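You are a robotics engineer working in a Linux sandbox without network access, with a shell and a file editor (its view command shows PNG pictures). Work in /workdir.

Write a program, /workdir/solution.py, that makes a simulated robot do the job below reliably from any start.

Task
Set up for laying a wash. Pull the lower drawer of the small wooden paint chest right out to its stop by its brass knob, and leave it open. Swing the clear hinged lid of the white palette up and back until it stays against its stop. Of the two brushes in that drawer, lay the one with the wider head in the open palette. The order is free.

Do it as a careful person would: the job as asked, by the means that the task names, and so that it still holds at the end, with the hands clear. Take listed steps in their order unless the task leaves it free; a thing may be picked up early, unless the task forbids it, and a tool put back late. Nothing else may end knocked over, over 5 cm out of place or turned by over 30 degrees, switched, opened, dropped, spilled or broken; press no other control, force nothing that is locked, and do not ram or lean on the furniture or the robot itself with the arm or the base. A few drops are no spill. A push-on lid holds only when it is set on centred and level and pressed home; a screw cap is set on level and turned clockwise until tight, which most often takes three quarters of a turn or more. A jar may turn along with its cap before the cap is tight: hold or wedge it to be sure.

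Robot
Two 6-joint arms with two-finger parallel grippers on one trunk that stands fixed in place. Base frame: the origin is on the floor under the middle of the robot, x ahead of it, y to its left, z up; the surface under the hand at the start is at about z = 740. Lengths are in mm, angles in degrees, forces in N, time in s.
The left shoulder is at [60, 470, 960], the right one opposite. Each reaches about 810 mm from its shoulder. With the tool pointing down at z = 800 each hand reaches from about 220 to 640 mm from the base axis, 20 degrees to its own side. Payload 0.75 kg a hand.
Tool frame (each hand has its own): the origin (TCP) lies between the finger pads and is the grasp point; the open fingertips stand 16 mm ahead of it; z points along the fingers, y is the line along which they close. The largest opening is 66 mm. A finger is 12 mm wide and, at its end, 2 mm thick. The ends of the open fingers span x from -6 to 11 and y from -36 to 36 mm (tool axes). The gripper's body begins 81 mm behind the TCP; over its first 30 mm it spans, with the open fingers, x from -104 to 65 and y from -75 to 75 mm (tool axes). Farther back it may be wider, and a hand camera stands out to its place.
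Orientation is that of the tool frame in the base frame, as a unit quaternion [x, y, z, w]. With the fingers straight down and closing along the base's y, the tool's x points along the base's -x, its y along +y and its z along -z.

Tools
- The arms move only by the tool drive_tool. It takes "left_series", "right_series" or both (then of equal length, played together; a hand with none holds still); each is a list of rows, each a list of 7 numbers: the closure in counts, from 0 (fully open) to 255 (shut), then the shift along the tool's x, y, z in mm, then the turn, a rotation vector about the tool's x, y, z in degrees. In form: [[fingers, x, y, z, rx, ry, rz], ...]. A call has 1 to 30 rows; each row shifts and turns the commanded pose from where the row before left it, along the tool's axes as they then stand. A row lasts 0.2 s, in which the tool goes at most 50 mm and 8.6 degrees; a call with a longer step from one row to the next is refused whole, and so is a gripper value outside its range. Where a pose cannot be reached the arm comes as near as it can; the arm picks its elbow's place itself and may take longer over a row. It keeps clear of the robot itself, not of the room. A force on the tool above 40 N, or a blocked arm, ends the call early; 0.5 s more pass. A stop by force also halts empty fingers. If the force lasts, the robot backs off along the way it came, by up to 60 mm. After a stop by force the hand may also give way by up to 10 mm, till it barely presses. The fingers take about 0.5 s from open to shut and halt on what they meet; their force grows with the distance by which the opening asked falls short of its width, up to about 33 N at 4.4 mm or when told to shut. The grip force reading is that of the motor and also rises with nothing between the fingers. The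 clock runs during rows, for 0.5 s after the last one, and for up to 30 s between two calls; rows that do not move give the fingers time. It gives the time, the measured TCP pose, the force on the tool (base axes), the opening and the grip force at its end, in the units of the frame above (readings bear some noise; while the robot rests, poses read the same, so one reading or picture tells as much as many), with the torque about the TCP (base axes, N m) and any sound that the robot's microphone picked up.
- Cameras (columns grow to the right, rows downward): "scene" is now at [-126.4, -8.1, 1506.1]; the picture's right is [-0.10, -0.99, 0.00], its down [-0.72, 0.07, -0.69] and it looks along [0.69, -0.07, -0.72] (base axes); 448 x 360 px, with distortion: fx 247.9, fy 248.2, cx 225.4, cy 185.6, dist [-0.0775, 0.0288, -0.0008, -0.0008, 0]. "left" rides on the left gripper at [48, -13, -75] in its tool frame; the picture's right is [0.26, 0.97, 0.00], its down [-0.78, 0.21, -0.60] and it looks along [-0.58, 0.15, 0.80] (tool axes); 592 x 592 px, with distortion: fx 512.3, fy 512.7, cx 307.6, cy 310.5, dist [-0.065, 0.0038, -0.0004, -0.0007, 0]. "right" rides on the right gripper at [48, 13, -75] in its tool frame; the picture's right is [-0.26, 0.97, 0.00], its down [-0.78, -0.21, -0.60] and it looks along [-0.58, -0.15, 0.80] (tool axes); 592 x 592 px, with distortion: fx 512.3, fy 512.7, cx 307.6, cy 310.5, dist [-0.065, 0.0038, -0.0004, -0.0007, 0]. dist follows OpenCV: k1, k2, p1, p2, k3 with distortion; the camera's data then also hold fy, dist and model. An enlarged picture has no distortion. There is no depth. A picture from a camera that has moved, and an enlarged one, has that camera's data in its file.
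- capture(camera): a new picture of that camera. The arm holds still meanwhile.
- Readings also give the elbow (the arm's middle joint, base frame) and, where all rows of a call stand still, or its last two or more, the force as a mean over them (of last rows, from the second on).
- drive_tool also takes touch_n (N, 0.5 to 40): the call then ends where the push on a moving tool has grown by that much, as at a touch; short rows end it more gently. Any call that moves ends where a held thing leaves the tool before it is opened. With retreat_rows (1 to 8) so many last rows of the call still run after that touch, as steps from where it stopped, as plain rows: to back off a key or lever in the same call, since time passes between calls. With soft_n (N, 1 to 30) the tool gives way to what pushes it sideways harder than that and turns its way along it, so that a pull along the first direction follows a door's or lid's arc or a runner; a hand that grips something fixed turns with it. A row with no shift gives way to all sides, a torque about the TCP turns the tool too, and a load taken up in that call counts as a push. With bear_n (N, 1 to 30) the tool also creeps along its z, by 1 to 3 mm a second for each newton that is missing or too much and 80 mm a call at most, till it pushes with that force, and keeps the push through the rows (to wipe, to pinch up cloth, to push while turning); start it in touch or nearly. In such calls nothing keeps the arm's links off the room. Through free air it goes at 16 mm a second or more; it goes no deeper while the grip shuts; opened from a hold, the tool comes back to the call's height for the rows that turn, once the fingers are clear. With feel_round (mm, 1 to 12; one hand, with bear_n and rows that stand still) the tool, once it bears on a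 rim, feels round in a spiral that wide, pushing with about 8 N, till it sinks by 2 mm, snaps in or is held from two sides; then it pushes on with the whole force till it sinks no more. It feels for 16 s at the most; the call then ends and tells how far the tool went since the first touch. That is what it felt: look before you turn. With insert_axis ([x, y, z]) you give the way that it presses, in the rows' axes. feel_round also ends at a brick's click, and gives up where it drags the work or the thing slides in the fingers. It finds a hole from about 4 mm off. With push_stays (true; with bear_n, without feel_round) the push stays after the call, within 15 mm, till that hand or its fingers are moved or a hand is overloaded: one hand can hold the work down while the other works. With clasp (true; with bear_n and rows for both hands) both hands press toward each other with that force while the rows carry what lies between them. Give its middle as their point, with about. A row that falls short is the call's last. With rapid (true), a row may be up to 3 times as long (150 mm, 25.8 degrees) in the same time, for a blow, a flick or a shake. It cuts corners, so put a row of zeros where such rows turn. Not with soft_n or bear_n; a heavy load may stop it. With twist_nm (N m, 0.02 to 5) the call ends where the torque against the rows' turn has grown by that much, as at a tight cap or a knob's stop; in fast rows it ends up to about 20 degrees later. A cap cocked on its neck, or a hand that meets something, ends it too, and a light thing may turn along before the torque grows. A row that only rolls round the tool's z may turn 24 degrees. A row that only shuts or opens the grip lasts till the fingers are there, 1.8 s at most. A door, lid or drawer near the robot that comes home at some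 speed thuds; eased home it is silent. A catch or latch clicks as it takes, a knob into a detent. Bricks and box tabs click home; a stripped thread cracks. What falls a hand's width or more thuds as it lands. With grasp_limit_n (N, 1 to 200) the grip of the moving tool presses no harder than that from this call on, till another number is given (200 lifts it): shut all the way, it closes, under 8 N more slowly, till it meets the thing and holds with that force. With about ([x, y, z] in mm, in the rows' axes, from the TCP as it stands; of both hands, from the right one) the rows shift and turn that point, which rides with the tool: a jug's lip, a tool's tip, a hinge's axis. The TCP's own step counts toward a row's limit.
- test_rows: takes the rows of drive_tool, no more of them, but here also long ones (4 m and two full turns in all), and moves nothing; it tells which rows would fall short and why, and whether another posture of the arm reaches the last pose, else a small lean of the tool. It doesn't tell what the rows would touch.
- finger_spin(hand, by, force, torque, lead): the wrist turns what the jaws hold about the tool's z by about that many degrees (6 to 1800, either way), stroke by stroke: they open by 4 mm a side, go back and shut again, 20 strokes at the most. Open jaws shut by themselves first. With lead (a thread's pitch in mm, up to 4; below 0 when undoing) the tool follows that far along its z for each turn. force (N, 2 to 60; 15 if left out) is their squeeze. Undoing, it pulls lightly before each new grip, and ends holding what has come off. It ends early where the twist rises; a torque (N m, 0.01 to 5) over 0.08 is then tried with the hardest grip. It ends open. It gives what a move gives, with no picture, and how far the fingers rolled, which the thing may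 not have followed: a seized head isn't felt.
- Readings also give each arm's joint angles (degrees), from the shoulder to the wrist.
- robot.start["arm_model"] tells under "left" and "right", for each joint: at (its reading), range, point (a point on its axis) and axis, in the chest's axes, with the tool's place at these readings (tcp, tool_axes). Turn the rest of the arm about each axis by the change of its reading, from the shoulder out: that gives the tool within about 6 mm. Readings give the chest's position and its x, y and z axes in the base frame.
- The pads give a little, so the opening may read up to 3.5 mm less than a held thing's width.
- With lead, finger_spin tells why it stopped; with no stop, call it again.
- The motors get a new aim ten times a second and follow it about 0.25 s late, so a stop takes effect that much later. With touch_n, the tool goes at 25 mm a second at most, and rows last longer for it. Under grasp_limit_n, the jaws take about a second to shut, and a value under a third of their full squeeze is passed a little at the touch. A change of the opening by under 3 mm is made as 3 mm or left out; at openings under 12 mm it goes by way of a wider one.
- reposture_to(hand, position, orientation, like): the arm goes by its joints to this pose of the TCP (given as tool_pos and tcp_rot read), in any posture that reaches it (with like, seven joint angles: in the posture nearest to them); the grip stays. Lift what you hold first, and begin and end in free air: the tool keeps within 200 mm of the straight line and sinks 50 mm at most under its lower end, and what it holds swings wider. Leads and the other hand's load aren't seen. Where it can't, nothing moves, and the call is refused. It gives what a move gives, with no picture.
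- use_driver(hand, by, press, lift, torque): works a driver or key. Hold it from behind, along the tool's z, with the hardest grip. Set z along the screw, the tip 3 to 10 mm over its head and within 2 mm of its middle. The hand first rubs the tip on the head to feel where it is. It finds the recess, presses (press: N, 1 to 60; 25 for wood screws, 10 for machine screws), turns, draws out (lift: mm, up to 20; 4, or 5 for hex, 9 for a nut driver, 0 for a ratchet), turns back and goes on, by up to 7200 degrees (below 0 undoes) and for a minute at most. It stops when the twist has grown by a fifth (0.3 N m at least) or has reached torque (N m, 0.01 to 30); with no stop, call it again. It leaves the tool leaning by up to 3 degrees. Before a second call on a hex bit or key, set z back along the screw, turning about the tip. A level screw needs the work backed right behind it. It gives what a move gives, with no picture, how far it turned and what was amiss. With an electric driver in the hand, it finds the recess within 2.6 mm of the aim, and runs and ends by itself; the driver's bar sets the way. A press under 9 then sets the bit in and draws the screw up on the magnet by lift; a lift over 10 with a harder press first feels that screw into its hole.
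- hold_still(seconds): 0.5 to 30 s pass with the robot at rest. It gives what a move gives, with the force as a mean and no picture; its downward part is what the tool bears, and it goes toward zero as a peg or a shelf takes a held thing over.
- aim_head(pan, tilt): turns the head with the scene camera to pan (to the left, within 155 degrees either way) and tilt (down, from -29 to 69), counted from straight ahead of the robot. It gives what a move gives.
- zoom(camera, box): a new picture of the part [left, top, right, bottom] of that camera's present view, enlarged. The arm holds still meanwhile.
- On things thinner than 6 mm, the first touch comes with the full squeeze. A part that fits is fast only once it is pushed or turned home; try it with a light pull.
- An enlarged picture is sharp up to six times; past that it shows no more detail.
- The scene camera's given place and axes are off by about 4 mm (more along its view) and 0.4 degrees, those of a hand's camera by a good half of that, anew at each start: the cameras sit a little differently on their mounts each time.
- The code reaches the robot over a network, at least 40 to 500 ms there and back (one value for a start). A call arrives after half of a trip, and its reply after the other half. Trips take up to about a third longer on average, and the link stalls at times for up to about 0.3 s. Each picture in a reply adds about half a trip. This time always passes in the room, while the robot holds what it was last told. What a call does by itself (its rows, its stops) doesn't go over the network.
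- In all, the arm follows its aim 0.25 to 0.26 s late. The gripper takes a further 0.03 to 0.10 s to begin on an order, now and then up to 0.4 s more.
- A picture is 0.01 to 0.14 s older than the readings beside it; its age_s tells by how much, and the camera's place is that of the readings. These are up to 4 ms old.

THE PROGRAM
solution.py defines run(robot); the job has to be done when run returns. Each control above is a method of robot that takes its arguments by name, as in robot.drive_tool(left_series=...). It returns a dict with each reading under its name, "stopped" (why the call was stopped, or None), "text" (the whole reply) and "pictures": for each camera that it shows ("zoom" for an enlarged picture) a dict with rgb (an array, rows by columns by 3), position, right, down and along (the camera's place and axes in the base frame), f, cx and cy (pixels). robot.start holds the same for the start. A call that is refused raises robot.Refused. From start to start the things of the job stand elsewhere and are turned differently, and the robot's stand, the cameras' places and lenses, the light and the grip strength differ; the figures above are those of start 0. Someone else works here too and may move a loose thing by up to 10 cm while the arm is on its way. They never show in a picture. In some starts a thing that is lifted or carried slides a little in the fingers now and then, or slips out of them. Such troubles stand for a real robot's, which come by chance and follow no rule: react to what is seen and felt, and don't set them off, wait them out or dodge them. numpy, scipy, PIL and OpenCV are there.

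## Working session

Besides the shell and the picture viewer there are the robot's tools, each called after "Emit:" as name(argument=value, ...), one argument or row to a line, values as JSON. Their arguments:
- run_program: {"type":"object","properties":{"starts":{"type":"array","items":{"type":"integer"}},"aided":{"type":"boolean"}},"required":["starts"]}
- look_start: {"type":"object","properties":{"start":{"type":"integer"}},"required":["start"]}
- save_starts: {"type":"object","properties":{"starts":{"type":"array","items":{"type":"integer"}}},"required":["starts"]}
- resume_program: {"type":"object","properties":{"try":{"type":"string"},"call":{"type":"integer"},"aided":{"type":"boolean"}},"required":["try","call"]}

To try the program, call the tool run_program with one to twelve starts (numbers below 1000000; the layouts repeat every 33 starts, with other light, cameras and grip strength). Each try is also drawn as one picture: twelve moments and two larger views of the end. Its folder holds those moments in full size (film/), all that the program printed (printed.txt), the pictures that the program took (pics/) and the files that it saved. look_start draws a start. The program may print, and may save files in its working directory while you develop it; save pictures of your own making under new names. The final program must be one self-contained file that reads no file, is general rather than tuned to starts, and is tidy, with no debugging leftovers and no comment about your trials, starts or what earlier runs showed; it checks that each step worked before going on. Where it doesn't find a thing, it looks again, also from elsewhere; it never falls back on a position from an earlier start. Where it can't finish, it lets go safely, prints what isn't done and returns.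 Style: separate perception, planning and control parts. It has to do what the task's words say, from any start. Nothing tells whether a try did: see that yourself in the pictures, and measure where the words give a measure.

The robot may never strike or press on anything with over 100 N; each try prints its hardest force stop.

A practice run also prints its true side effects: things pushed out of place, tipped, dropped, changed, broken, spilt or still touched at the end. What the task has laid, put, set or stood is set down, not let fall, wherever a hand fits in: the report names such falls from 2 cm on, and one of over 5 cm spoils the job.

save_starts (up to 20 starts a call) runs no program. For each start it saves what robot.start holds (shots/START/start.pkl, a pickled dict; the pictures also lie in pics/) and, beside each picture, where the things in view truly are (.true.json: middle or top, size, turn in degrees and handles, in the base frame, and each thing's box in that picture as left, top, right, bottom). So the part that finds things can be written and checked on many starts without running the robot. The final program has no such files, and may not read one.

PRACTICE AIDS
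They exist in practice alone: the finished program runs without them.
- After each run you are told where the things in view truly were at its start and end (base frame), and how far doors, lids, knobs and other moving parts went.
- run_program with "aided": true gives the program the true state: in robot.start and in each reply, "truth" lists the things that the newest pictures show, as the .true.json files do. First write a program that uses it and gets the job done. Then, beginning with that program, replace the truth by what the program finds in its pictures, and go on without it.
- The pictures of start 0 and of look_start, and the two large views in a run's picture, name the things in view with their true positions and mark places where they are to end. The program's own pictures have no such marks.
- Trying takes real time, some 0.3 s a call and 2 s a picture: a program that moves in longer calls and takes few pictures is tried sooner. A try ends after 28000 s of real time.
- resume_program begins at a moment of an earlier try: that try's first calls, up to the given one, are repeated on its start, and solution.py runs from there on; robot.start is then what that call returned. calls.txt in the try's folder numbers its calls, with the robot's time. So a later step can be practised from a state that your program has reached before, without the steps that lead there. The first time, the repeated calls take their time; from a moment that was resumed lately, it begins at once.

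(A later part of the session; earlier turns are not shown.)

```bash
cd /workdir; ls; wc -l src/*.py
```

```text
bak
build.sh
dev
last.py
mont.py
nt.sh
pics
pm.py
runs
shots
solution.py
src
start0
sub.py
summ.py
v
  206 src/0_geometry.py
  416 src/1_perception.py
  652 src/2_planning.py
  189 src/3_control.py
  577 src/4_job.py
 2040 total
```

```bash
cd /workdir; cat src/4_job.py
```

```text
# ======================================================================================
# The job
# ======================================================================================

HEAD_POSES = ((5, 52), (35, 55), (-25, 52), (5, 40))
PRY_FORCE = 20.0
HARDEST_PRY = 38.0
SHOVE_FORCE = 5.0
FLOOR_FORCE = 5.0
NEARLY_OUT = DRAWER_TRAVEL - 15
TROUBLES_IN_A_ROW = 8


class Job:
    """Looks at the scene, does the next step that is missing, and looks again."""

    def __init__(self, robot):
        self.motion = Motion(robot)
        self.arms = self.motion.arms
        self.eyes = Eyes(robot)
        self.pry_force = PRY_FORCE
        self.palette = self.home = self.chest = self.board = self.paints = self.veiled = self.brush = None
        self.holder = self.grip = self.stop_seen = None
        self.lid_angle = self.travel = self.press_down = self.shoves = self.returns = 0
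        self.unlatched = self.pulled = False
        self.narrow = []

    # ---- getting about ----

    @property
    def models(self):
        return {name: arm.model for name, arm in self.arms.items()}

    def other(self, arm):
        return next(other for other in self.arms.values() if other is not arm)

    def furniture(self):
        return furniture(self.chest, self.travel)

    def things(self):
        return TRUNK if self.home is None else [*self.furniture(), *palette_boxes(self.palette, self.lid_angle)]

    def obstacles(self, arm):
        return [*ROOM, *self.things(), *arm_boxes(self.other(arm).model, self.other(arm).joints)]

    def go(self, arm, joints):
        load = place(np.linalg.inv(self.grip), BRUSH_OUTLINE) if arm is self.holder else NO_LOAD
        for waypoint in plan_transit(arm.model, arm.joints, joints, arm.width, self.obstacles(arm), load):
            self.motion.travel({arm.name: waypoint}, 28)

    def begin(self, move, opening=None):
        if move.score == -np.inf:
            raise Trouble("the next move is out of reach")
        if opening is not None:
            self.motion.jaws(move.name, opening)
        self.go(self.arms[move.name], move.joints[0])

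    def park(self):
        for arm in self.arms.values():
            if abs(arm.joints - parked(arm.model)).max() > 8:
                self.go(arm, parked(arm.model))

    def withdraw(self):
        """After a trouble, takes the fingers back from whatever they are at."""
        if self.holder and not holds_brush(self.holder.width):
            self.holder = None
        for arm in self.arms.values():
            if arm is not self.holder and arm.opening == 0:
                self.motion.jaws(arm.name, arm.width + 14)
            for _ in range(3):
                with contextlib.suppress(Trouble):
                    escape = plan_escape(arm.model, arm.joints, arm.width, self.obstacles(arm))
                    self.motion.arrive({arm.name: escape}, 8, within=20)
                    break

    # ---- looking ----

    def palette_view(self, palette):
        return self.eyes.close_up(palette, (-135, -185, RIM_Z), (135, 185, RIM_Z))

    def paint_colours(self):
        return vividness(self.palette_view(self.palette), self.palette)

    def board_view(self):
        return self.eyes.close_up(self.chest, (-70, -130, BOARD_Z), (320, 270, BOARD_Z))

    def look_from_hand(self, spot):
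        arm = self.other(self.holder) if self.holder else self.arms["left" if spot[1] > 0 else "right"]
        for joints in plan_looks(arm.model, spot, 330, self.obstacles(arm), 2):
            self.motion.jaws(arm.name, FULL_OPENING)
            self.go(arm, joints)
            yield self.eyes.from_hand(arm)

    def find_palette(self):
        """Looks where the palette was, then at every light rectangle off the chest. Once known, its paints tell it."""
        def guesses():
            if self.palette is not None:
                yield self.palette
            for frame in light_rectangles(self.eyes.overview(), TRAY_HALF + 3, RIM_Z - 6):
                if gaps(place(frame, [RIM_Z * Z]), chest_boxes(self.chest)).min() > 0:
                    yield frame

        for guess in guesses():
            if self.paints is None:
                palette, share = fit_tray(self.palette_view(guess), guess)
            else:
                guess = track_paint(self.paints, self.palette_view(guess), guess)
                palette, share = (None, 0) if guess is None else fit_rim(self.palette_view(guess), guess, (6, 3))
            note("share", share, guess, palette)
            if share > 0.5:
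                return palette
        raise Trouble("the palette is not to be seen")

    def find_chest(self):
        for board in light_rectangles(self.eyes.overview(), BOARD_HALF, BOARD_Z):
            guess = board @ shift(-BOARD_MIDDLE * X)
            chest = fit_chest(self.eyes.close_up(guess, (0, -200, TABLE_Z), (20, 200, BOARD_Z)), guess)
            if chest is not None:
                return chest
        raise Trouble("the paint chest is not to be seen")

    def follow_chest(self):
        before, self.board = self.board, self.board_view()
        self.chest = track_chest(before, self.board, self.chest)

    def follow_lid(self):
        """A lid that is off the paints, but was not taken all the way to its stop, stands about upright."""
        if self.veiled is not None:
            self.lid_angle = max(self.lid_angle, LID_UPRIGHT) if is_unveiled(self.paint_colours(), self.veiled) else 0

    def follow_drawer(self):
        """A drawer whose knob does not show through the open lid is taken to stand as it was last seen or felt."""
        travel = measure_travel(self.eyes.close_up(self.chest, (-200, -90, KNOB_Z), (40, 90, KNOB_Z)), self.chest)
        if travel is not None:
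            self.travel = travel
            if self.pulled:
                self.stop_seen = self.stop_seen or travel
                self.pulled = travel > max(NEARLY_OUT, self.stop_seen - 4)
                note("stop", self.travel, self.stop_seen)

    def wide_brush(self, brushes, floor):
        """The wide one of the brushes on one floor, or None. Among the paints a ferrule cannot be measured,
        but no other brush than the one that was picked up can have got there."""
        if floor == DRAWER_FLOOR and len(brushes) > 1 and not self.narrow:
            self.narrow = brushes[1:]
        for brush in brushes:
            if (self.grip is not None if floor == TRAY_FLOOR else is_wide(brush)) and is_new(brush.frame, self.narrow):
                return brush.frame
        return None

    def find_brush(self):
        """Looks in the drawer and in the palette, from the head and then from a hand, and last over the table."""
        def from_head(spot):
            return [self.eyes.close_up(shift(spot), (-170, -190, 0), (170, 190, 0))]

        likely = [place(self.chest, [-50, 0, DRAWER_FLOOR]), place(self.palette, TRAY_FLOOR * Z)]
        table = place(self.chest @ TABLE_EDGE, points(*grid((120, 320), (200, 0, 400, -200, 600)), TABLE_Z))
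        for spots, look in ((likely, from_head), (likely, self.look_from_hand), (table, from_head)):
            for spot in spots:
                for view in look(spot):
                    brushes = [brush for brush in find_brushes(view, shift(spot + HANDLE_RADIUS * Z), 200)
                               if floor_at(brush.frame[:3, 3], self.palette, self.chest) == spot[2]]
                    note("brush", spot[2], *[[b.frame, b.width] for b in brushes])
                    wide = self.wide_brush(brushes, spot[2])
                    if wide is not None:
                        return wide
        raise Trouble("the wide brush is not to be seen")

    def first_look(self):
        for pan, tilt in HEAD_POSES:
            self.eyes.turn(pan, tilt)
            with contextlib.suppress(Trouble):
                self.chest = self.find_chest()
                self.palette = self.find_palette()
                self.home, self.paints = self.palette, paint_features(self.palette_view(self.palette), self.palette)
                return
        raise Trouble("the palette and the paint chest are not both to be seen")

    def survey(self):
        """Sees where everything is and how far the job has got."""
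        self.park()
        if self.home is None:
            self.first_look()
        self.palette = self.find_palette()
        self.follow_lid()
        if self.travel < 5:
            with contextlib.suppress(Trouble):
                self.chest = self.find_chest()
            self.board = self.board_view()
        else:
            self.follow_chest()
        self.follow_drawer()
        note("survey", self.palette, self.chest, self.lid_angle, self.travel)
        self.brush = None
        if self.travel > NEARLY_OUT and self.lid_angle == LID_STOP and not self.holder:
            self.brush = self.find_brush()
            self.park()

    def calibrate(self):
        """Learns where the fingers of one arm truly are, from pictures of the palette."""
        arm = next(arm for arm in self.arms.values() if arm.model is arm.nominal)
        looks = []
        for joints in plan_looks(arm.nominal, place(self.palette, RIM_Z * Z), 330, self.obstacles(arm), 6):
            self.go(arm, joints)
            looks.append((arm.joints, self.eyes.picture(arm.name)))
        self.park()
        self.confirm_palette()
        model, share = fit_arm(arm.name, looks, self.paints, self.palette)
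        note("cal", share)
        if share < 0.55:
            raise Trouble(f"the {arm.name} hand's pictures of the palette do not agree")
        arm.model = model

    # ---- the palette ----

    def confirm_palette(self, within=5.0):
        """Makes sure that the tray lies level where it did; gives the little that it has shifted."""
        view = self.palette_view(self.palette)
        guess = track_paint(self.paints, view, self.palette)
        palette, share = fit_rim(view, self.palette) if guess is None else fit_rim(view, guess, (6, 3))
        note("confirm", share, mismatch(palette, self.palette), guess is not None and mismatch(guess, self.palette))
        if share < 0.25 or mismatch(palette, self.palette) > within or is_tipped(self.paints, view, palette):
            raise Trouble("the palette does not lie as it did")
        return (palette - self.palette)[:3, 3]

    def approach(self, moves):
        for move in sorted(moves, key=score_of):
            self.begin(move, FULL_OPENING)
        self.confirm_palette()
        self.motion.arrive(at(moves, 1))
        self.confirm_palette()

    def squeeze(self, moves, stage, force, pace=4):
        """Both hands press toward each other while they go through a part of their moves."""
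        paths = at(moves, stage)
        front, rear = (self.arms[name].model.tool(end) for name, end in ends_of(paths).items())
        across = unit((rear - front)[:3, 3] * [1, 1, 0])
        self.motion.follow(paths, pace, dict(zip(paths, force * np.array([1.1 * across - 0.05 * Z, -0.9 * across]))))

    def clasp(self, moves, force):
        self.approach(moves)
        self.squeeze(moves, 2, 0.15 * force)
        self.motion.rest(moves[1].name)
        self.squeeze(moves, 2, force)

    def unclasp(self, moves, on, off, above):
        self.squeeze(moves, on, 0)
        self.motion.arrive(at(moves, off), 6, within=5)
        self.motion.arrive(at(moves, above), within=10)

    def worth_shoving(self, goal):
        """Each further shove toward a goal needs a better reason."""
        return mismatch(goal, self.palette) > 3 + 3 * self.shoves

    def drag(self, move):
        self.approach([move])
        self.motion.follow(at([move], [2, 3, 4]), 4)
        note("tab", self.motion.miss(move.name, move.joints[4]))
        if abs(self.motion.jaws(move.name, 0) - TAB_WIDTH) > 4:
            raise Trouble("the fingers missed the lid's tab")
        note("hold", self.arms[move.name].width)
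        self.motion.arrive(at([move], slice(5, -2)), 6, within=3)
        self.motion.jaws(move.name, FULL_OPENING)
        self.motion.arrive(at([move], [-2, -1]), 6, within=10)

    def nudge(self, move):
        note("nudge", move)
        self.approach([move])
        self.motion.arrive(at([move], slice(2, -2)), 5, within=5)
        self.motion.arrive(at([move], [-2, -1]), 6, within=10)

    def shove(self, goal):
        moves = plan_shove(self.models, self.palette, goal, self.furniture())
        note("shove", goal, moves)
        if len(moves) == 1:
            self.drag(*moves)
        else:
            self.clasp(moves, SHOVE_FORCE)
            self.squeeze(moves, slice(3, -2), SHOVE_FORCE, 6)
            self.unclasp(moves, -3, -2, -1)
        self.shoves += 1

    def pry(self):
        """Undoes the catch. If the tray has risen with the lid, it is set down, and the next time is harder."""
        moves = plan_pry(self.models, self.palette, self.furniture(), self.pry_force)
        note("pry", moves, self.pry_force, [m.joints[2:-2, 2].min() for m in moves])
        try:
            self.clasp(moves, 0.6 * self.pry_force)
            self.squeeze(moves, 3, 0.9 * self.pry_force)
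            self.squeeze(moves, 4, self.pry_force)
            self.squeeze(moves, 5, self.pry_force)
        except Overload:
            self.pry_force -= 3
            raise
        self.pry_force = min(self.pry_force + 8, HARDEST_PRY)
        self.squeeze(moves, 5, SHOVE_FORCE)
        self.unlatched, self.shoves = not is_tipped(self.paints, self.palette_view(self.palette), self.palette), 0
        if self.unlatched:
            self.unclasp(moves, -3, -2, -1)
        else:
            self.unclasp(moves, [4, 3, 2], 1, 0)

    def unlatch(self):
        end = plan_open_place(self.models, self.palette, self.home, self.chest, self.furniture())
        spot = plan_pry_place(self.models, self.palette, end, self.chest, self.furniture(), self.pry_force)
        if self.worth_shoving(spot):
            self.shove(spot)
        else:
            self.pry()

    @contextlib.contextmanager
    def else_lower_lid(self, lift, stage):
        """On a trouble, the hand that bears the lid goes back the way it came."""
        try:
            yield
        except Trouble:
            self.lid_angle = 0
            self.motion.arrive(at(lift, slice(stage - 1, 0, -1)), 5, within=5)
            raise

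    def swing(self):
        """Swings the lid to its stop. If the tray rises with it, the catch still holds."""
        moves = plan_swing(self.models, self.palette, self.furniture())
        note("swing", moves)
        if total(moves) == -np.inf:
            raise Trouble("no arm can follow the lid")
        lift, last = moves[:1], moves[-1:]
        self.veiled = self.paint_colours()
        self.approach(lift)
        self.unlatched = False
        self.motion.arrive(at(lift, 2), 6)
        for stage in (3, 4):
            self.motion.follow(at(lift, stage), 6)
            with self.else_lower_lid(lift, stage):
                self.confirm_palette(16)
        self.motion.follow(at(lift, slice(5, -1)), 10)
        if len(moves) > 1:
            self.lid_angle = lid_angle_at(self.palette, self.arms[lift[0].name].tool) - 5
            with contextlib.suppress(Trouble):
                last = [displaced(self.models[last[0].name], last[0], self.confirm_palette(40))]
            with self.else_lower_lid(lift, -2):
                self.begin(last[0], FULL_OPENING)
                self.motion.arrive(at(last, 1))
            self.motion.follow(at(last, slice(2, 6)), 8)
            self.motion.arrive(at(lift, -1), 8, within=10)
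            self.motion.follow(at(last, slice(6, -1)), 10)
        self.lid_angle = LID_STOP
        self.motion.arrive(at(last, -1), 8, within=10)

    def tip_back(self):
        move = plan_tip_back(self.models, self.palette, self.furniture())
        note("tip", move)
        self.approach([move])
        self.motion.follow(at([move], slice(2, -1)), 10)
        self.lid_angle = LID_STOP
        self.motion.arrive(at([move], -1), 8, within=10)

    def open_up(self):
        """Makes room for the lid and the drawer if need be, and opens the one that had better come first."""
        spot = plan_open_place(self.models, self.palette, self.home, self.chest, self.furniture())
        if self.worth_shoving(spot):
            self.shove(spot)
        elif not self.pulled and plan_opening(self.models, self.palette, self.chest)[0]:
            self.pull()
        else:
            self.swing()

    def work_on_lid(self):
        """A palette that has got to where it can neither be opened nor held is first nudged back."""
        try:
            (self.open_up if self.unlatched else self.unlatch)()
        except Impasse:
            move = plan_nudge(self.models, self.palette, self.home, self.furniture())
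            if move is None:
                raise
            self.nudge(move)

    def put_back(self):
        self.returns += 1
        move = plan_return(self.models, self.palette, self.home, self.chest, self.furniture())
        self.begin(move, BRUSH_OPENING)
        self.motion.arrive(at([move], 0))
        self.confirm_palette()
        self.motion.arrive(at([move], 1), 7, within=2)
        if abs(self.motion.jaws(move.name, 0) - TRAY_WALL) > 2.5:
            raise Trouble("the fingers missed the palette's wall")
        note("tow", move, self.arms[move.name].width)
        self.motion.arrive(at([move], [2, 3, 4]), 5, within=3)
        self.motion.jaws(move.name, BRUSH_OPENING)
        self.motion.arrive(at([move], -1), 7, within=10)

    # ---- the drawer ----

    def take_knob(self):
        move = plan_pull(self.models, self.chest, self.travel, [*TRUNK, *palette_boxes(self.palette, self.lid_angle)])
        arm = self.arms[move.name]
        self.begin(move, KNOB_OPENING)
        self.motion.arrive(at([move], 0))
        expected = place(self.chest, [-self.travel, 0, KNOB_Z])
        knob = find_knob(self.eyes.from_hand(arm), expected)
        if knob is None:
            raise Trouble("the knob is not where it was")
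        self.confirm_palette()
        move = displaced(arm.model, move, knob - expected)
        self.motion.arrive(at([move], 1), 7)
        if abs(self.motion.jaws(arm.name, 0) - KNOB_SIZE) > 5:
            raise Trouble("the fingers missed the knob")
        note("knob", move, knob - expected)
        return move

    def draw_to_stop(self, move):
        """Pulls until the light chest begins to come along, or the hand gets no farther.
        If the chest comes along early, the next pull bears down on the knob to keep it in place."""
        arm, chests, travels = self.arms[move.name], [self.chest], [self.travel]
        for stage in range(2, len(PULLS) + 1):
            self.motion.follow(at([move], stage), 8, {arm.name: -self.press_down * Z})
            self.follow_chest()
            self.travel = -place(np.linalg.inv(self.chest), arm.tool[:3, 3])[0]
            travels.append(self.travel)
            note("pulling", stage, self.travel, mismatch(self.chest, chests[0]), arm.width)
            if self.travel < NEARLY_OUT:
                chests.append(self.chest)
            elif mismatch(self.chest, chests[-1]) > 1.5 or (stage > 6 and self.travel - travels[-3] < 2):
                return
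            if mismatch(self.chest, chests[0]) > 15:
                self.press_down += 8
                raise Trouble("the chest came along with its drawer")
        raise Trouble("the drawer has not come to its stop")

    def pull(self):
        """A drawer that was already out, and tears its knob from the fingers, is at its stop too."""
        move = self.take_knob()
        with contextlib.suppress(Slip) if self.travel > NEARLY_OUT else contextlib.nullcontext():
            self.draw_to_stop(move)
        self.motion.rest(move.name)
        self.motion.jaws(move.name, KNOB_OPENING)
        self.travel, self.pulled, self.stop_seen = DRAWER_TRAVEL, True, None
        self.motion.arrive(at([move], [-2, -1]), 8, within=10)

    # ---- the brush ----

    def check_hold(self, arm):
        note("hold", arm.name, arm.width)
        if not holds_brush(arm.width):
            raise Trouble("the brush is not between the fingers")

    def pick(self):
        grip, move = plan_pick(self.models, self.brush, self.palette, self.things())
        arm = self.arms[move.name]
        self.begin(move, FULL_OPENING)
        self.motion.arrive(at([move], 0))
        aside = sight_handle(self.eyes.from_hand(arm), self.brush, station_of(grip))
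        note("pick", move, aside)
        if aside is None:
            raise Trouble("the brush is not where it was")
        moves = [displaced(arm.model, move, aside * self.brush[:3, 1])]
        self.motion.jaws(arm.name, BRUSH_OPENING)
        self.motion.arrive(at(moves, [1, 2]), 8)
        self.motion.follow(at(moves, 3), 5, {arm.name: -FLOOR_FORCE * Z})
        note("floor", self.motion.miss(arm.name, moves[0].joints[3]))
        self.motion.jaws(arm.name, 0)
        self.check_hold(arm)
        self.holder, self.grip = arm, grip
        self.motion.follow(at(moves, [2, 1, 0]), 8)
        self.check_hold(arm)

    def confirm_grip(self):
        """Makes sure that the brush sits in the fingers as it did; if not, learns how it sits now."""
        tool = self.holder.tool
        grip = sight_grip(self.eyes.close_up(tool, (-130, 0, -110), (130, 0, 130)), tool, self.grip)
        note("grip", grip is not None and place(self.grip @ np.linalg.inv(grip), points([0, 70], 0, 0)).ravel())
        if grip is not None and has_slid(self.grip, grip):
            self.grip = grip
            raise Trouble("the brush has slid in the fingers")

    def hand_over(self):
        giver, taker = self.holder, self.other(self.holder)
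        grip, (give, take) = plan_meeting(giver.model, self.grip, taker.model, self.palette,
                                          self.eyes.wide.position, self.things())
        note("meet", give, take)
        self.begin(give)
        self.motion.arrive(at([give], 1))
        self.begin(take, KNOB_OPENING)
        self.check_hold(giver)
        self.confirm_grip()
        self.motion.arrive(at([take], 1), 7)
        if not holds_brush(self.motion.jaws(taker.name, 0)):
            self.leave()
            raise Trouble("the other hand missed the brush")
        self.holder, self.grip = taker, grip
        self.motion.jaws(giver.name, KNOB_OPENING)
        self.motion.arrive(at([give], 0), 8, within=10)
        self.go(giver, parked(giver.model))

    def set_down(self, move):
        self.check_hold(self.holder)
        self.motion.arrive(at([move], [1, 2]), 8)
        self.motion.arrive(at([move], 3), 5, within=5)
        note("down", self.motion.miss(move.name, move.joints[3]))
        self.motion.jaws(move.name, BRUSH_OPENING)
        self.holder = None
        self.motion.arrive(at([move], [2, 1, 0]), 8, within=10)

    def put_aside(self):
        move = plan_put_aside(self.holder.model, self.grip, self.chest, self.things())
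        self.begin(move)
        self.set_down(move)

    def move_brush(self):
        if not self.holder:
            self.pick()
        if plan_lay(self.holder.model, self.grip, self.palette, self.things()).score < EASY_SCORE:
            self.hand_over()
        move = plan_lay(self.holder.model, self.grip, self.palette, self.things())
        note("lay", move)
        self.begin(move)
        self.confirm_palette()
        self.set_down(move)

    # ---- the whole ----

    @property
    def laid(self):
        return self.brush is not None and lies_in_tray(self.brush, self.palette)

    @property
    def in_place(self):
        """Whether the palette lies near its own place, and its lid, if open, leans on nothing."""
        cramped = self.lid_angle and room_to_open(self.palette, self.chest) < -10
        return self.home is None or not (cramped or has_strayed(self.palette, self.home))

    def missing(self):
        parts = {"the lid is not open": self.lid_angle == LID_STOP,
                 "the drawer is not at its stop": self.pulled,
                 "the wide brush is not in the palette": self.laid,
                 "the palette is not back in its place": self.in_place}
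        return [text for text, done in parts.items() if not done]

    def next_step(self):
        if any(arm.model is arm.nominal for arm in self.arms.values()):
            return self.calibrate
        if self.holder:
            return self.move_brush if self.lid_angle == LID_STOP else self.put_aside
        if self.lid_angle < LID_STOP:
            return self.tip_back if self.lid_angle else self.work_on_lid
        if not self.in_place and (self.returns < 3 or (self.pulled and self.laid)):
            return self.put_back
        return self.move_brush if self.travel > NEARLY_OUT and not self.laid else self.pull

    def leave(self):
        self.withdraw()
        if self.holder:
            self.put_aside()
        self.park()


def run(robot):
    job = Job(robot)
    troubles = 0
    for _ in range(30):
        try:
            if troubles:
                job.withdraw()
            job.survey()
            if not job.missing() or troubles == TROUBLES_IN_A_ROW:
                break
            job.next_step()()
            troubles = 0
        except (Trouble, robot.Refused) as trouble:
            print("Trouble:", trouble)
            note("TROUBLE", trouble)
            troubles += 1
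            if troubles > TROUBLES_IN_A_ROW or isinstance(trouble, Impasse):
                break
    with contextlib.suppress(Trouble, robot.Refused):
        job.leave()
    print("Not done: " + "; ".join(job.missing()) if job.missing() else "Done.")
```

```bash
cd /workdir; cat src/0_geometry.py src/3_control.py
```

```text
"""Set up for laying a wash: open the palette and the lower drawer, lay the wide brush in the palette.

The parts are geometry, perception, planning, control and the job itself.
Lengths are in mm, angles in degrees, forces in N; poses are 4 x 4 matrices in the base frame.
"""
import contextlib
import itertools
from collections import namedtuple

import cv2
import numpy as np
from scipy import ndimage
from scipy.optimize import least_squares
from scipy.spatial.transform import Rotation

# ======================================================================================
# Geometry: the shapes of the things and of the arms
# ======================================================================================

TABLE_Z = 740.0

# Palette frame: origin under the tray's middle, x toward the lid's tab, z as in the base frame.
TRAY_HALF = np.array([107.0, 156.0])
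TRAY_FLOOR = 744.0
TRAY_TOP = 773.0
TRAY_WALL = 4.0
RIM_HALF = np.array([105.5, 154.3])
RIM_Z = 771.0
DIVIDER_Y = 122.0
LID_HALF = np.array([112.0, 161.0])
LID_Z = (775.0, 787.0)
TAB_X = 127.0
TAB_WIDTH = 60.0
HINGE = np.array([-113.0, 0.0, 753.0])
LID_UPRIGHT = 88.0
LID_STOP = 109.0

# Chest frame: origin under the lower knob of the shut chest, x into the chest.
KNOB_Z = 781.0
UPPER_KNOB_Z = 847.0
KNOB_SIZE = 21.2
CHEST_FRONT = 19.0
BOARD_HALF = np.array([122.5, 192.5])
BOARD_MIDDLE = 128.0
BOARD_Z = 892.0
DRAWER_TRAVEL = 155.0
DRAWER_FLOOR = 756.0

# Brush frame: origin in the middle of the handle, x toward the head.
HANDLE_HALF = 74.0
HANDLE_RADIUS = 6.0
HANDLE_SHAPE = ((-HANDLE_HALF, 30.0, HANDLE_HALF), (4.5, 11.0, 8.5))
BRUSH_END = 136.0
WIDE_HEAD = 30.0

SIDES = {"left": 1.0, "right": -1.0}
FULL_OPENING = 66.0
TIP = 16.0
JOINT_LOW = np.array([-175.0, -104, 2, -175, -105, -175])
JOINT_HIGH = np.array([175.0, 70, 178, 175, 126, 175])
X, Y, Z = np.eye(3)


class Trouble(Exception):
    """A step did not work."""


def norm(v):
    return np.linalg.norm(v, axis=-1)


def unit(v):
    return v / norm(v)[..., None]


def wrap(angle):
    return (angle + 180.0) % 360.0 - 180.0


def azimuth(v):
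    return np.degrees(np.arctan2(v[..., 1], v[..., 0]))


def points(x, y, z):
    return np.stack(np.broadcast_arrays(x, y, z), -1).astype(float)


def grid(*values):
    """Every combination of the values, one array for each argument."""
    return np.array(list(itertools.product(*values)), float).T


def spin(axis, angle):
    a = np.radians(np.asarray(angle, float))[..., None, None]
    k = np.cross(np.eye(3), axis)
    return np.eye(3) + np.sin(a) * k + (1 - np.cos(a)) * (k @ k)


def pose(rot=np.eye(3), pos=np.zeros(3)):
    pos = np.asarray(pos, float)
    out = np.zeros(np.broadcast_shapes(rot.shape[:-2], pos.shape[:-1]) + (4, 4))
    out[..., :3, :3], out[..., :3, 3], out[..., 3, 3] = rot, pos, 1.0
    return out


def shift(by):
    return pose(pos=by)


def flat_pose(x, y, yaw):
    return pose(spin(Z, yaw), points(x, y, 0.0))


def yaw_of(frame):
    return azimuth(frame[..., :3, 0])


def turned_about(point, rot):
    return shift(point) @ pose(rot) @ shift(-point)


def small_turn(degrees):
    return Rotation.from_rotvec(np.radians(degrees)).as_matrix()


def turn_between(a, b):
    """The rotation vector that takes pose a to pose b, in a's axes."""
    return np.degrees(Rotation.from_matrix(a[:3, :3].T @ b[:3, :3]).as_rotvec())


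def place(frame, local):
    """Points given in a frame, in the base frame."""
    return (frame[..., :3, :3] @ np.asarray(local, float)[..., None])[..., 0] + frame[..., :3, 3]


def apart(a, b):
    """How far two poses of a thing differ: distance, and difference in heading."""
    return norm(a[..., :2, 3] - b[..., :2, 3]), abs(wrap(yaw_of(a) - yaw_of(b)))


def mismatch(a, b):
    """About how far the corners of a thing the size of the palette differ between two poses."""
    distance, turn = apart(a, b)
    return distance + 3 * turn


def blend(a, b, count):
    turn = turn_between(a, b)
    return np.array([pose(a[:3, :3] @ small_turn(turn * t), a[:3, 3] + (b - a)[:3, 3] * t)
                     for t in np.linspace(0, 1, count)])


def tool_rot(heading, dip, roll=0.0):
    """Fingers pointing along a heading and dipped below level; without roll the jaws close level."""
    return spin(Z, heading) @ spin(Y, dip) @ spin(X, roll) @ spin(Y, 90.0)


class ArmModel:
    """Kinematics of one arm. Its errors are six joint offsets, a shift of the shoulder,
    and a shift and a turn of the hand camera on its mount."""

    UPPER = np.array([59.55, 0.0, 300.0])
    FORE = 300.0
    HAND = 199.8

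    def __init__(self, name, errors=np.zeros(15)):
        side = SIDES[name]
        self.name = name
        self.offsets = errors[:6]
        self.signs = np.array([-side, 1, 1, -side, 1, -side])
        self.shoulder = np.array([60.0, 470.0 * side, 960.0]) + errors[6:9]
        self.lens = np.array([48.0, -13.0 * side, -75.0])
        self.gaze = np.array([-0.58, 0.15 * side, 0.80])
        self.mount = shift(errors[9:12]) @ turned_about(self.lens, small_turn(errors[12:]))

    def links(self, joints):
        """Tool pose, elbow and wrist at these joint readings."""
        a = np.moveaxis((joints + self.offsets) * self.signs, -1, 0)
        rot = spin(Z, a[0]) @ spin(Y, a[1])
        elbow = self.shoulder + rot @ self.UPPER
        rot = rot @ spin(Y, a[2] - 90)
        wrist = elbow + rot[..., 0] * self.FORE
        rot = rot @ spin(X, a[3]) @ spin(Y, a[4]) @ spin(X, a[5])
        return pose(rot @ spin(Y, 90), wrist + rot[..., 0] * self.HAND), elbow, wrist

    def tool(self, joints):
        return self.links(joints)[0]

    def solve(self, tool, bend):
        """Joint readings for tool poses, with the wrist bent one way (1) or the other (-1); NaN out of reach."""
        wrist = tool[..., :3, 3] - self.HAND * tool[..., :3, 2] - self.shoulder
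        upper, out, span = norm(self.UPPER), norm(wrist[..., :2]), norm(wrist)
        span = np.where((span < upper + self.FORE - 3) & (span > 150), span, np.nan)
        rise = np.arctan2(wrist[..., 2], out) + np.arccos((upper**2 + span**2 - self.FORE**2) / (2 * upper * span))
        fall = np.degrees(np.arctan2(upper * np.sin(rise) - wrist[..., 2], out - upper * np.cos(rise)))
        lean = np.degrees(np.arctan2(self.UPPER[2], self.UPPER[0]) - rise)
        m = spin(Y, -fall) @ spin(Z, -azimuth(wrist)) @ tool[..., :3, :3] @ spin(Y, -90)
        hand = np.degrees([np.arctan2(bend * m[..., 1, 0], -bend * m[..., 2, 0]),
                           bend * np.arccos(np.clip(m[..., 0, 0], -1, 1)),
                           np.arctan2(bend * m[..., 0, 1], bend * m[..., 0, 2])])
        return np.stack([azimuth(wrist), lean, fall - lean + 90, *hand], -1) * self.signs - self.offsets

    def levers(self, joints):
        """How far the fingertips go for a degree of each joint (6 x 3)."""
        tips = place(self.tool(joints + 0.01 * np.eye(7, 6)), TIP * Z)
        return (tips[:6] - tips[6]) / 0.01
# ======================================================================================
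# Control: from joint paths to rows, and the taking of pictures
# ======================================================================================

STIFFNESS = np.array([150.0, 265, 265, 100, 130, 17]) * 1000 * np.radians(1) ** 2
BLOCKED = 18.0
STRETCHED = 58.0


class Slip(Trouble):
    """A move ended because something came out from between the fingers."""


class Overload(Trouble):
    """A move ended because the force on a hand passed the robot's limit."""


class Arm:
    """One soft arm. To be at its aim, it is commanded beyond it by what its weight,
    the friction in its joints and the force that it is to exert take away."""

    def __init__(self, name, reading):
        self.name = name
        self.nominal = self.model = ArmModel(name)
        self.take(reading)
        self.opening = self.width
        self.aim, self.sense, self.push = self.joints, np.zeros(6), np.zeros(3)

    def take(self, reading):
        coarse = np.delete(reading[f"{self.name}_joint angles"], 2)
        tool = pose(Rotation.from_quat(reading[f"{self.name}_tcp_rot"]).as_matrix(), reading[f"{self.name}_tool_pos"])
        fine = self.nominal.solve(tool, 1 if coarse[4] > 0 else -1)
        self.joints = fine if abs(fine - coarse).max() < 0.5 else coarse
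        self.width = reading[f"{self.name}_gripper_width"]

    @property
    def tool(self):
        return self.model.tool(self.joints)

    def folds(self, goal):
        """Whether the arm is stretched, and is to bend on its way to a goal."""
        return self.joints[2] < min(STRETCHED, goal[2] - 3)

    def command(self):
        lean, elbow = np.radians(self.aim[1:3])
        upper, fore = 0.2 * np.cos(lean) + np.sin(lean), np.sin(lean + elbow)
        sag = np.array([0, upper + 0.75 * fore, 0.45 * fore, 0, 0, 0])
        friction = np.array([0.12, 0.1 + abs(0.45 * upper + 0.72 * fore), 0.1 + 0.5 * abs(fore), 0.1, 0.2, 0.1])
        give = self.nominal.levers(self.aim) @ self.push / STIFFNESS
        return self.nominal.tool(self.aim - sag + self.sense * friction + give)

    def step(self, aim, push, relax=False):
        """Moves the aim on, and gives the commanded poses before and after."""
        before = self.command()
        self.sense = np.zeros(6) if relax else np.clip(self.sense + (aim - self.aim) / 0.06, -1, 1)
        self.aim, self.push = aim, push
        return before, self.command()

    def rows(self, before, after, count):
        poses = blend(before, after, count + 1)
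        closure = float(np.clip(255 * (1 - self.opening / FULL_OPENING), 0, 255))
        return [[closure, *(a[:3, :3].T @ (b - a)[:3, 3]).tolist(), *turn_between(a, b).tolist()]
                for a, b in zip(poses, poses[1:])]


class Motion:
    """Drives both arms."""

    def __init__(self, robot):
        self.robot = robot
        self.arms = {name: Arm(name, robot.start) for name in SIDES}

    def _send(self, steps):
        series = {name: [] for name in steps[0]}
        for step in steps:
            count = int(max(max(norm((b - a)[:3, 3]) / 45, norm(turn_between(a, b)) / 8) for a, b in step.values())) + 1
            for name, (a, b) in step.items():
                series[name] += self.arms[name].rows(a, b, count)
        for first in range(0, max(map(len, series.values())), 30):
            reply = self.robot.drive_tool(**{f"{name}_series": rows[first:first + 30] for name, rows in series.items()})
            self.reply = reply
            for arm in self.arms.values():
                arm.take(reply)
            if reply["stopped"]:
                for arm in map(self.arms.get, series):
                    arm.aim, arm.sense, arm.push = arm.joints, np.array([0, 1.0, 1, 0, 0, 0]), np.zeros(3)
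                why = reply["stopped"]
                raise (Slip if "left the tool" in why else Overload if "force" in why else Trouble)(why)

    def follow(self, paths, pace, push=None):
        """Runs one or both arms through equally many joint waypoints, at about pace mm a row, easing in and out.
        With push (a force for each arm) they are in touch with something and build that force up on the way."""
        arms = [self.arms[name] for name in paths]
        knots = [np.vstack([arm.aim, paths[arm.name]]) for arm in arms]
        forces = [(arm.push, push[arm.name] if push else np.zeros(3)) for arm in arms]
        lengths = np.max([norm(np.diff(k, axis=0) * [9, 10, 8, 4, 5, 4]) for k in knots], 0) + 0.01
        marks = np.r_[0, np.cumsum(lengths)] / lengths.sum()
        count = int((lengths.sum() + max(norm(b - a) for a, b in forces)) / pace) + 3
        calls = count // 22 + 1
        ramp = np.linspace(0, 1, count // calls + 2)[1:]
        for call in range(calls):
            steps = [{arm.name: arm.step(np.array([np.interp(t, marks, column) for column in k.T]), a + (b - a) * t)
                      for arm, k, (a, b) in zip(arms, knots, forces)}
                     for t in (call + ramp * ramp * (3 - 2 * ramp)) / calls]
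            if call == calls - 1:
                steps += [{arm.name: arm.step(arm.aim, arm.push, relax) for arm in arms}
                          for relax in (False, False, False, not push)]
            self._send(steps)
        if not push:
            for arm in arms:
                arm.aim = arm.joints

    def fold(self, arm, goal):
        """Draws a stretched arm in by short moves, as a stop undoes most of the move that it ends."""
        for _ in range(25):
            if arm.folds(goal):
                with contextlib.suppress(Overload):
                    self.follow({arm.name: arm.joints + (goal - arm.joints) * 3 / (goal - arm.joints)[2]}, 8)
                note("fold", arm.joints, self.reply["stopped"] is not None)

    def travel(self, paths, pace):
        """Follows paths through free air. While a stretched arm folds, friction alone can read as an overload."""
        try:
            self.follow(paths, pace)
        except Overload:
            goals = ends_of(paths)
            if not any(self.arms[name].folds(goal) for name, goal in goals.items()):
                raise
            for name, goal in goals.items():
                self.fold(self.arms[name], goal)
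            self.follow(goals, pace)

    def arrive(self, paths, pace=12, within=1.2):
        """Follows paths through free air and corrects the end until the fingertips are there."""
        goals = ends_of(paths)
        for _ in range(4):
            with contextlib.suppress(Slip):
                self.travel(paths, pace)
            misses = {name: norm(self.miss(name, goal)) for name, goal in goals.items()}
            note("miss", *misses.values(), within)
            if max(misses.values()) > within + BLOCKED:
                raise Trouble("a hand is held up on its way")
            paths = {name: goals[name] for name in goals if misses[name] > within}
            if not paths:
                break

    def rest(self, name):
        """Ends an arm's push and leaves it to the friction in its joints."""
        arm = self.arms[name]
        self._send([{name: arm.step(arm.aim, np.zeros(3), relax=True)}])

    def miss(self, name, goal):
        arm = self.arms[name]
        return place(arm.tool, TIP * Z) - place(arm.model.tool(goal), TIP * Z)

    def jaws(self, name, opening):
        arm = self.arms[name]
        if abs(arm.opening - opening) > 1:
            arm.opening = opening
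            self._send([{name: arm.step(arm.aim, arm.push)}] * 3)
        return arm.width


class Eyes:
    """Takes the pictures."""

    def __init__(self, robot):
        self.robot = robot
        self.wide = View(robot.start["pictures"]["scene"])

    def turn(self, pan, tilt):
        self.robot.aim_head(pan=float(pan), tilt=float(tilt))

    def overview(self):
        self.wide = self.picture("scene")
        return self.wide

    def close_up(self, frame, low, high):
        corners = place(frame, grid(*zip(low, high)).T)
        return View(self.robot.zoom(camera="scene", box=self.wide.box_around(corners))["pictures"]["zoom"])

    def picture(self, camera):
        return View(self.robot.capture(camera=camera)["pictures"][camera])

    def from_hand(self, arm):
        """A hand camera's picture, with the camera where it truly is."""
        view = self.picture(arm.name)
        view.pose = arm.tool @ arm.model.mount @ np.linalg.inv(arm.nominal.tool(arm.joints)) @ view.pose
        return view
```

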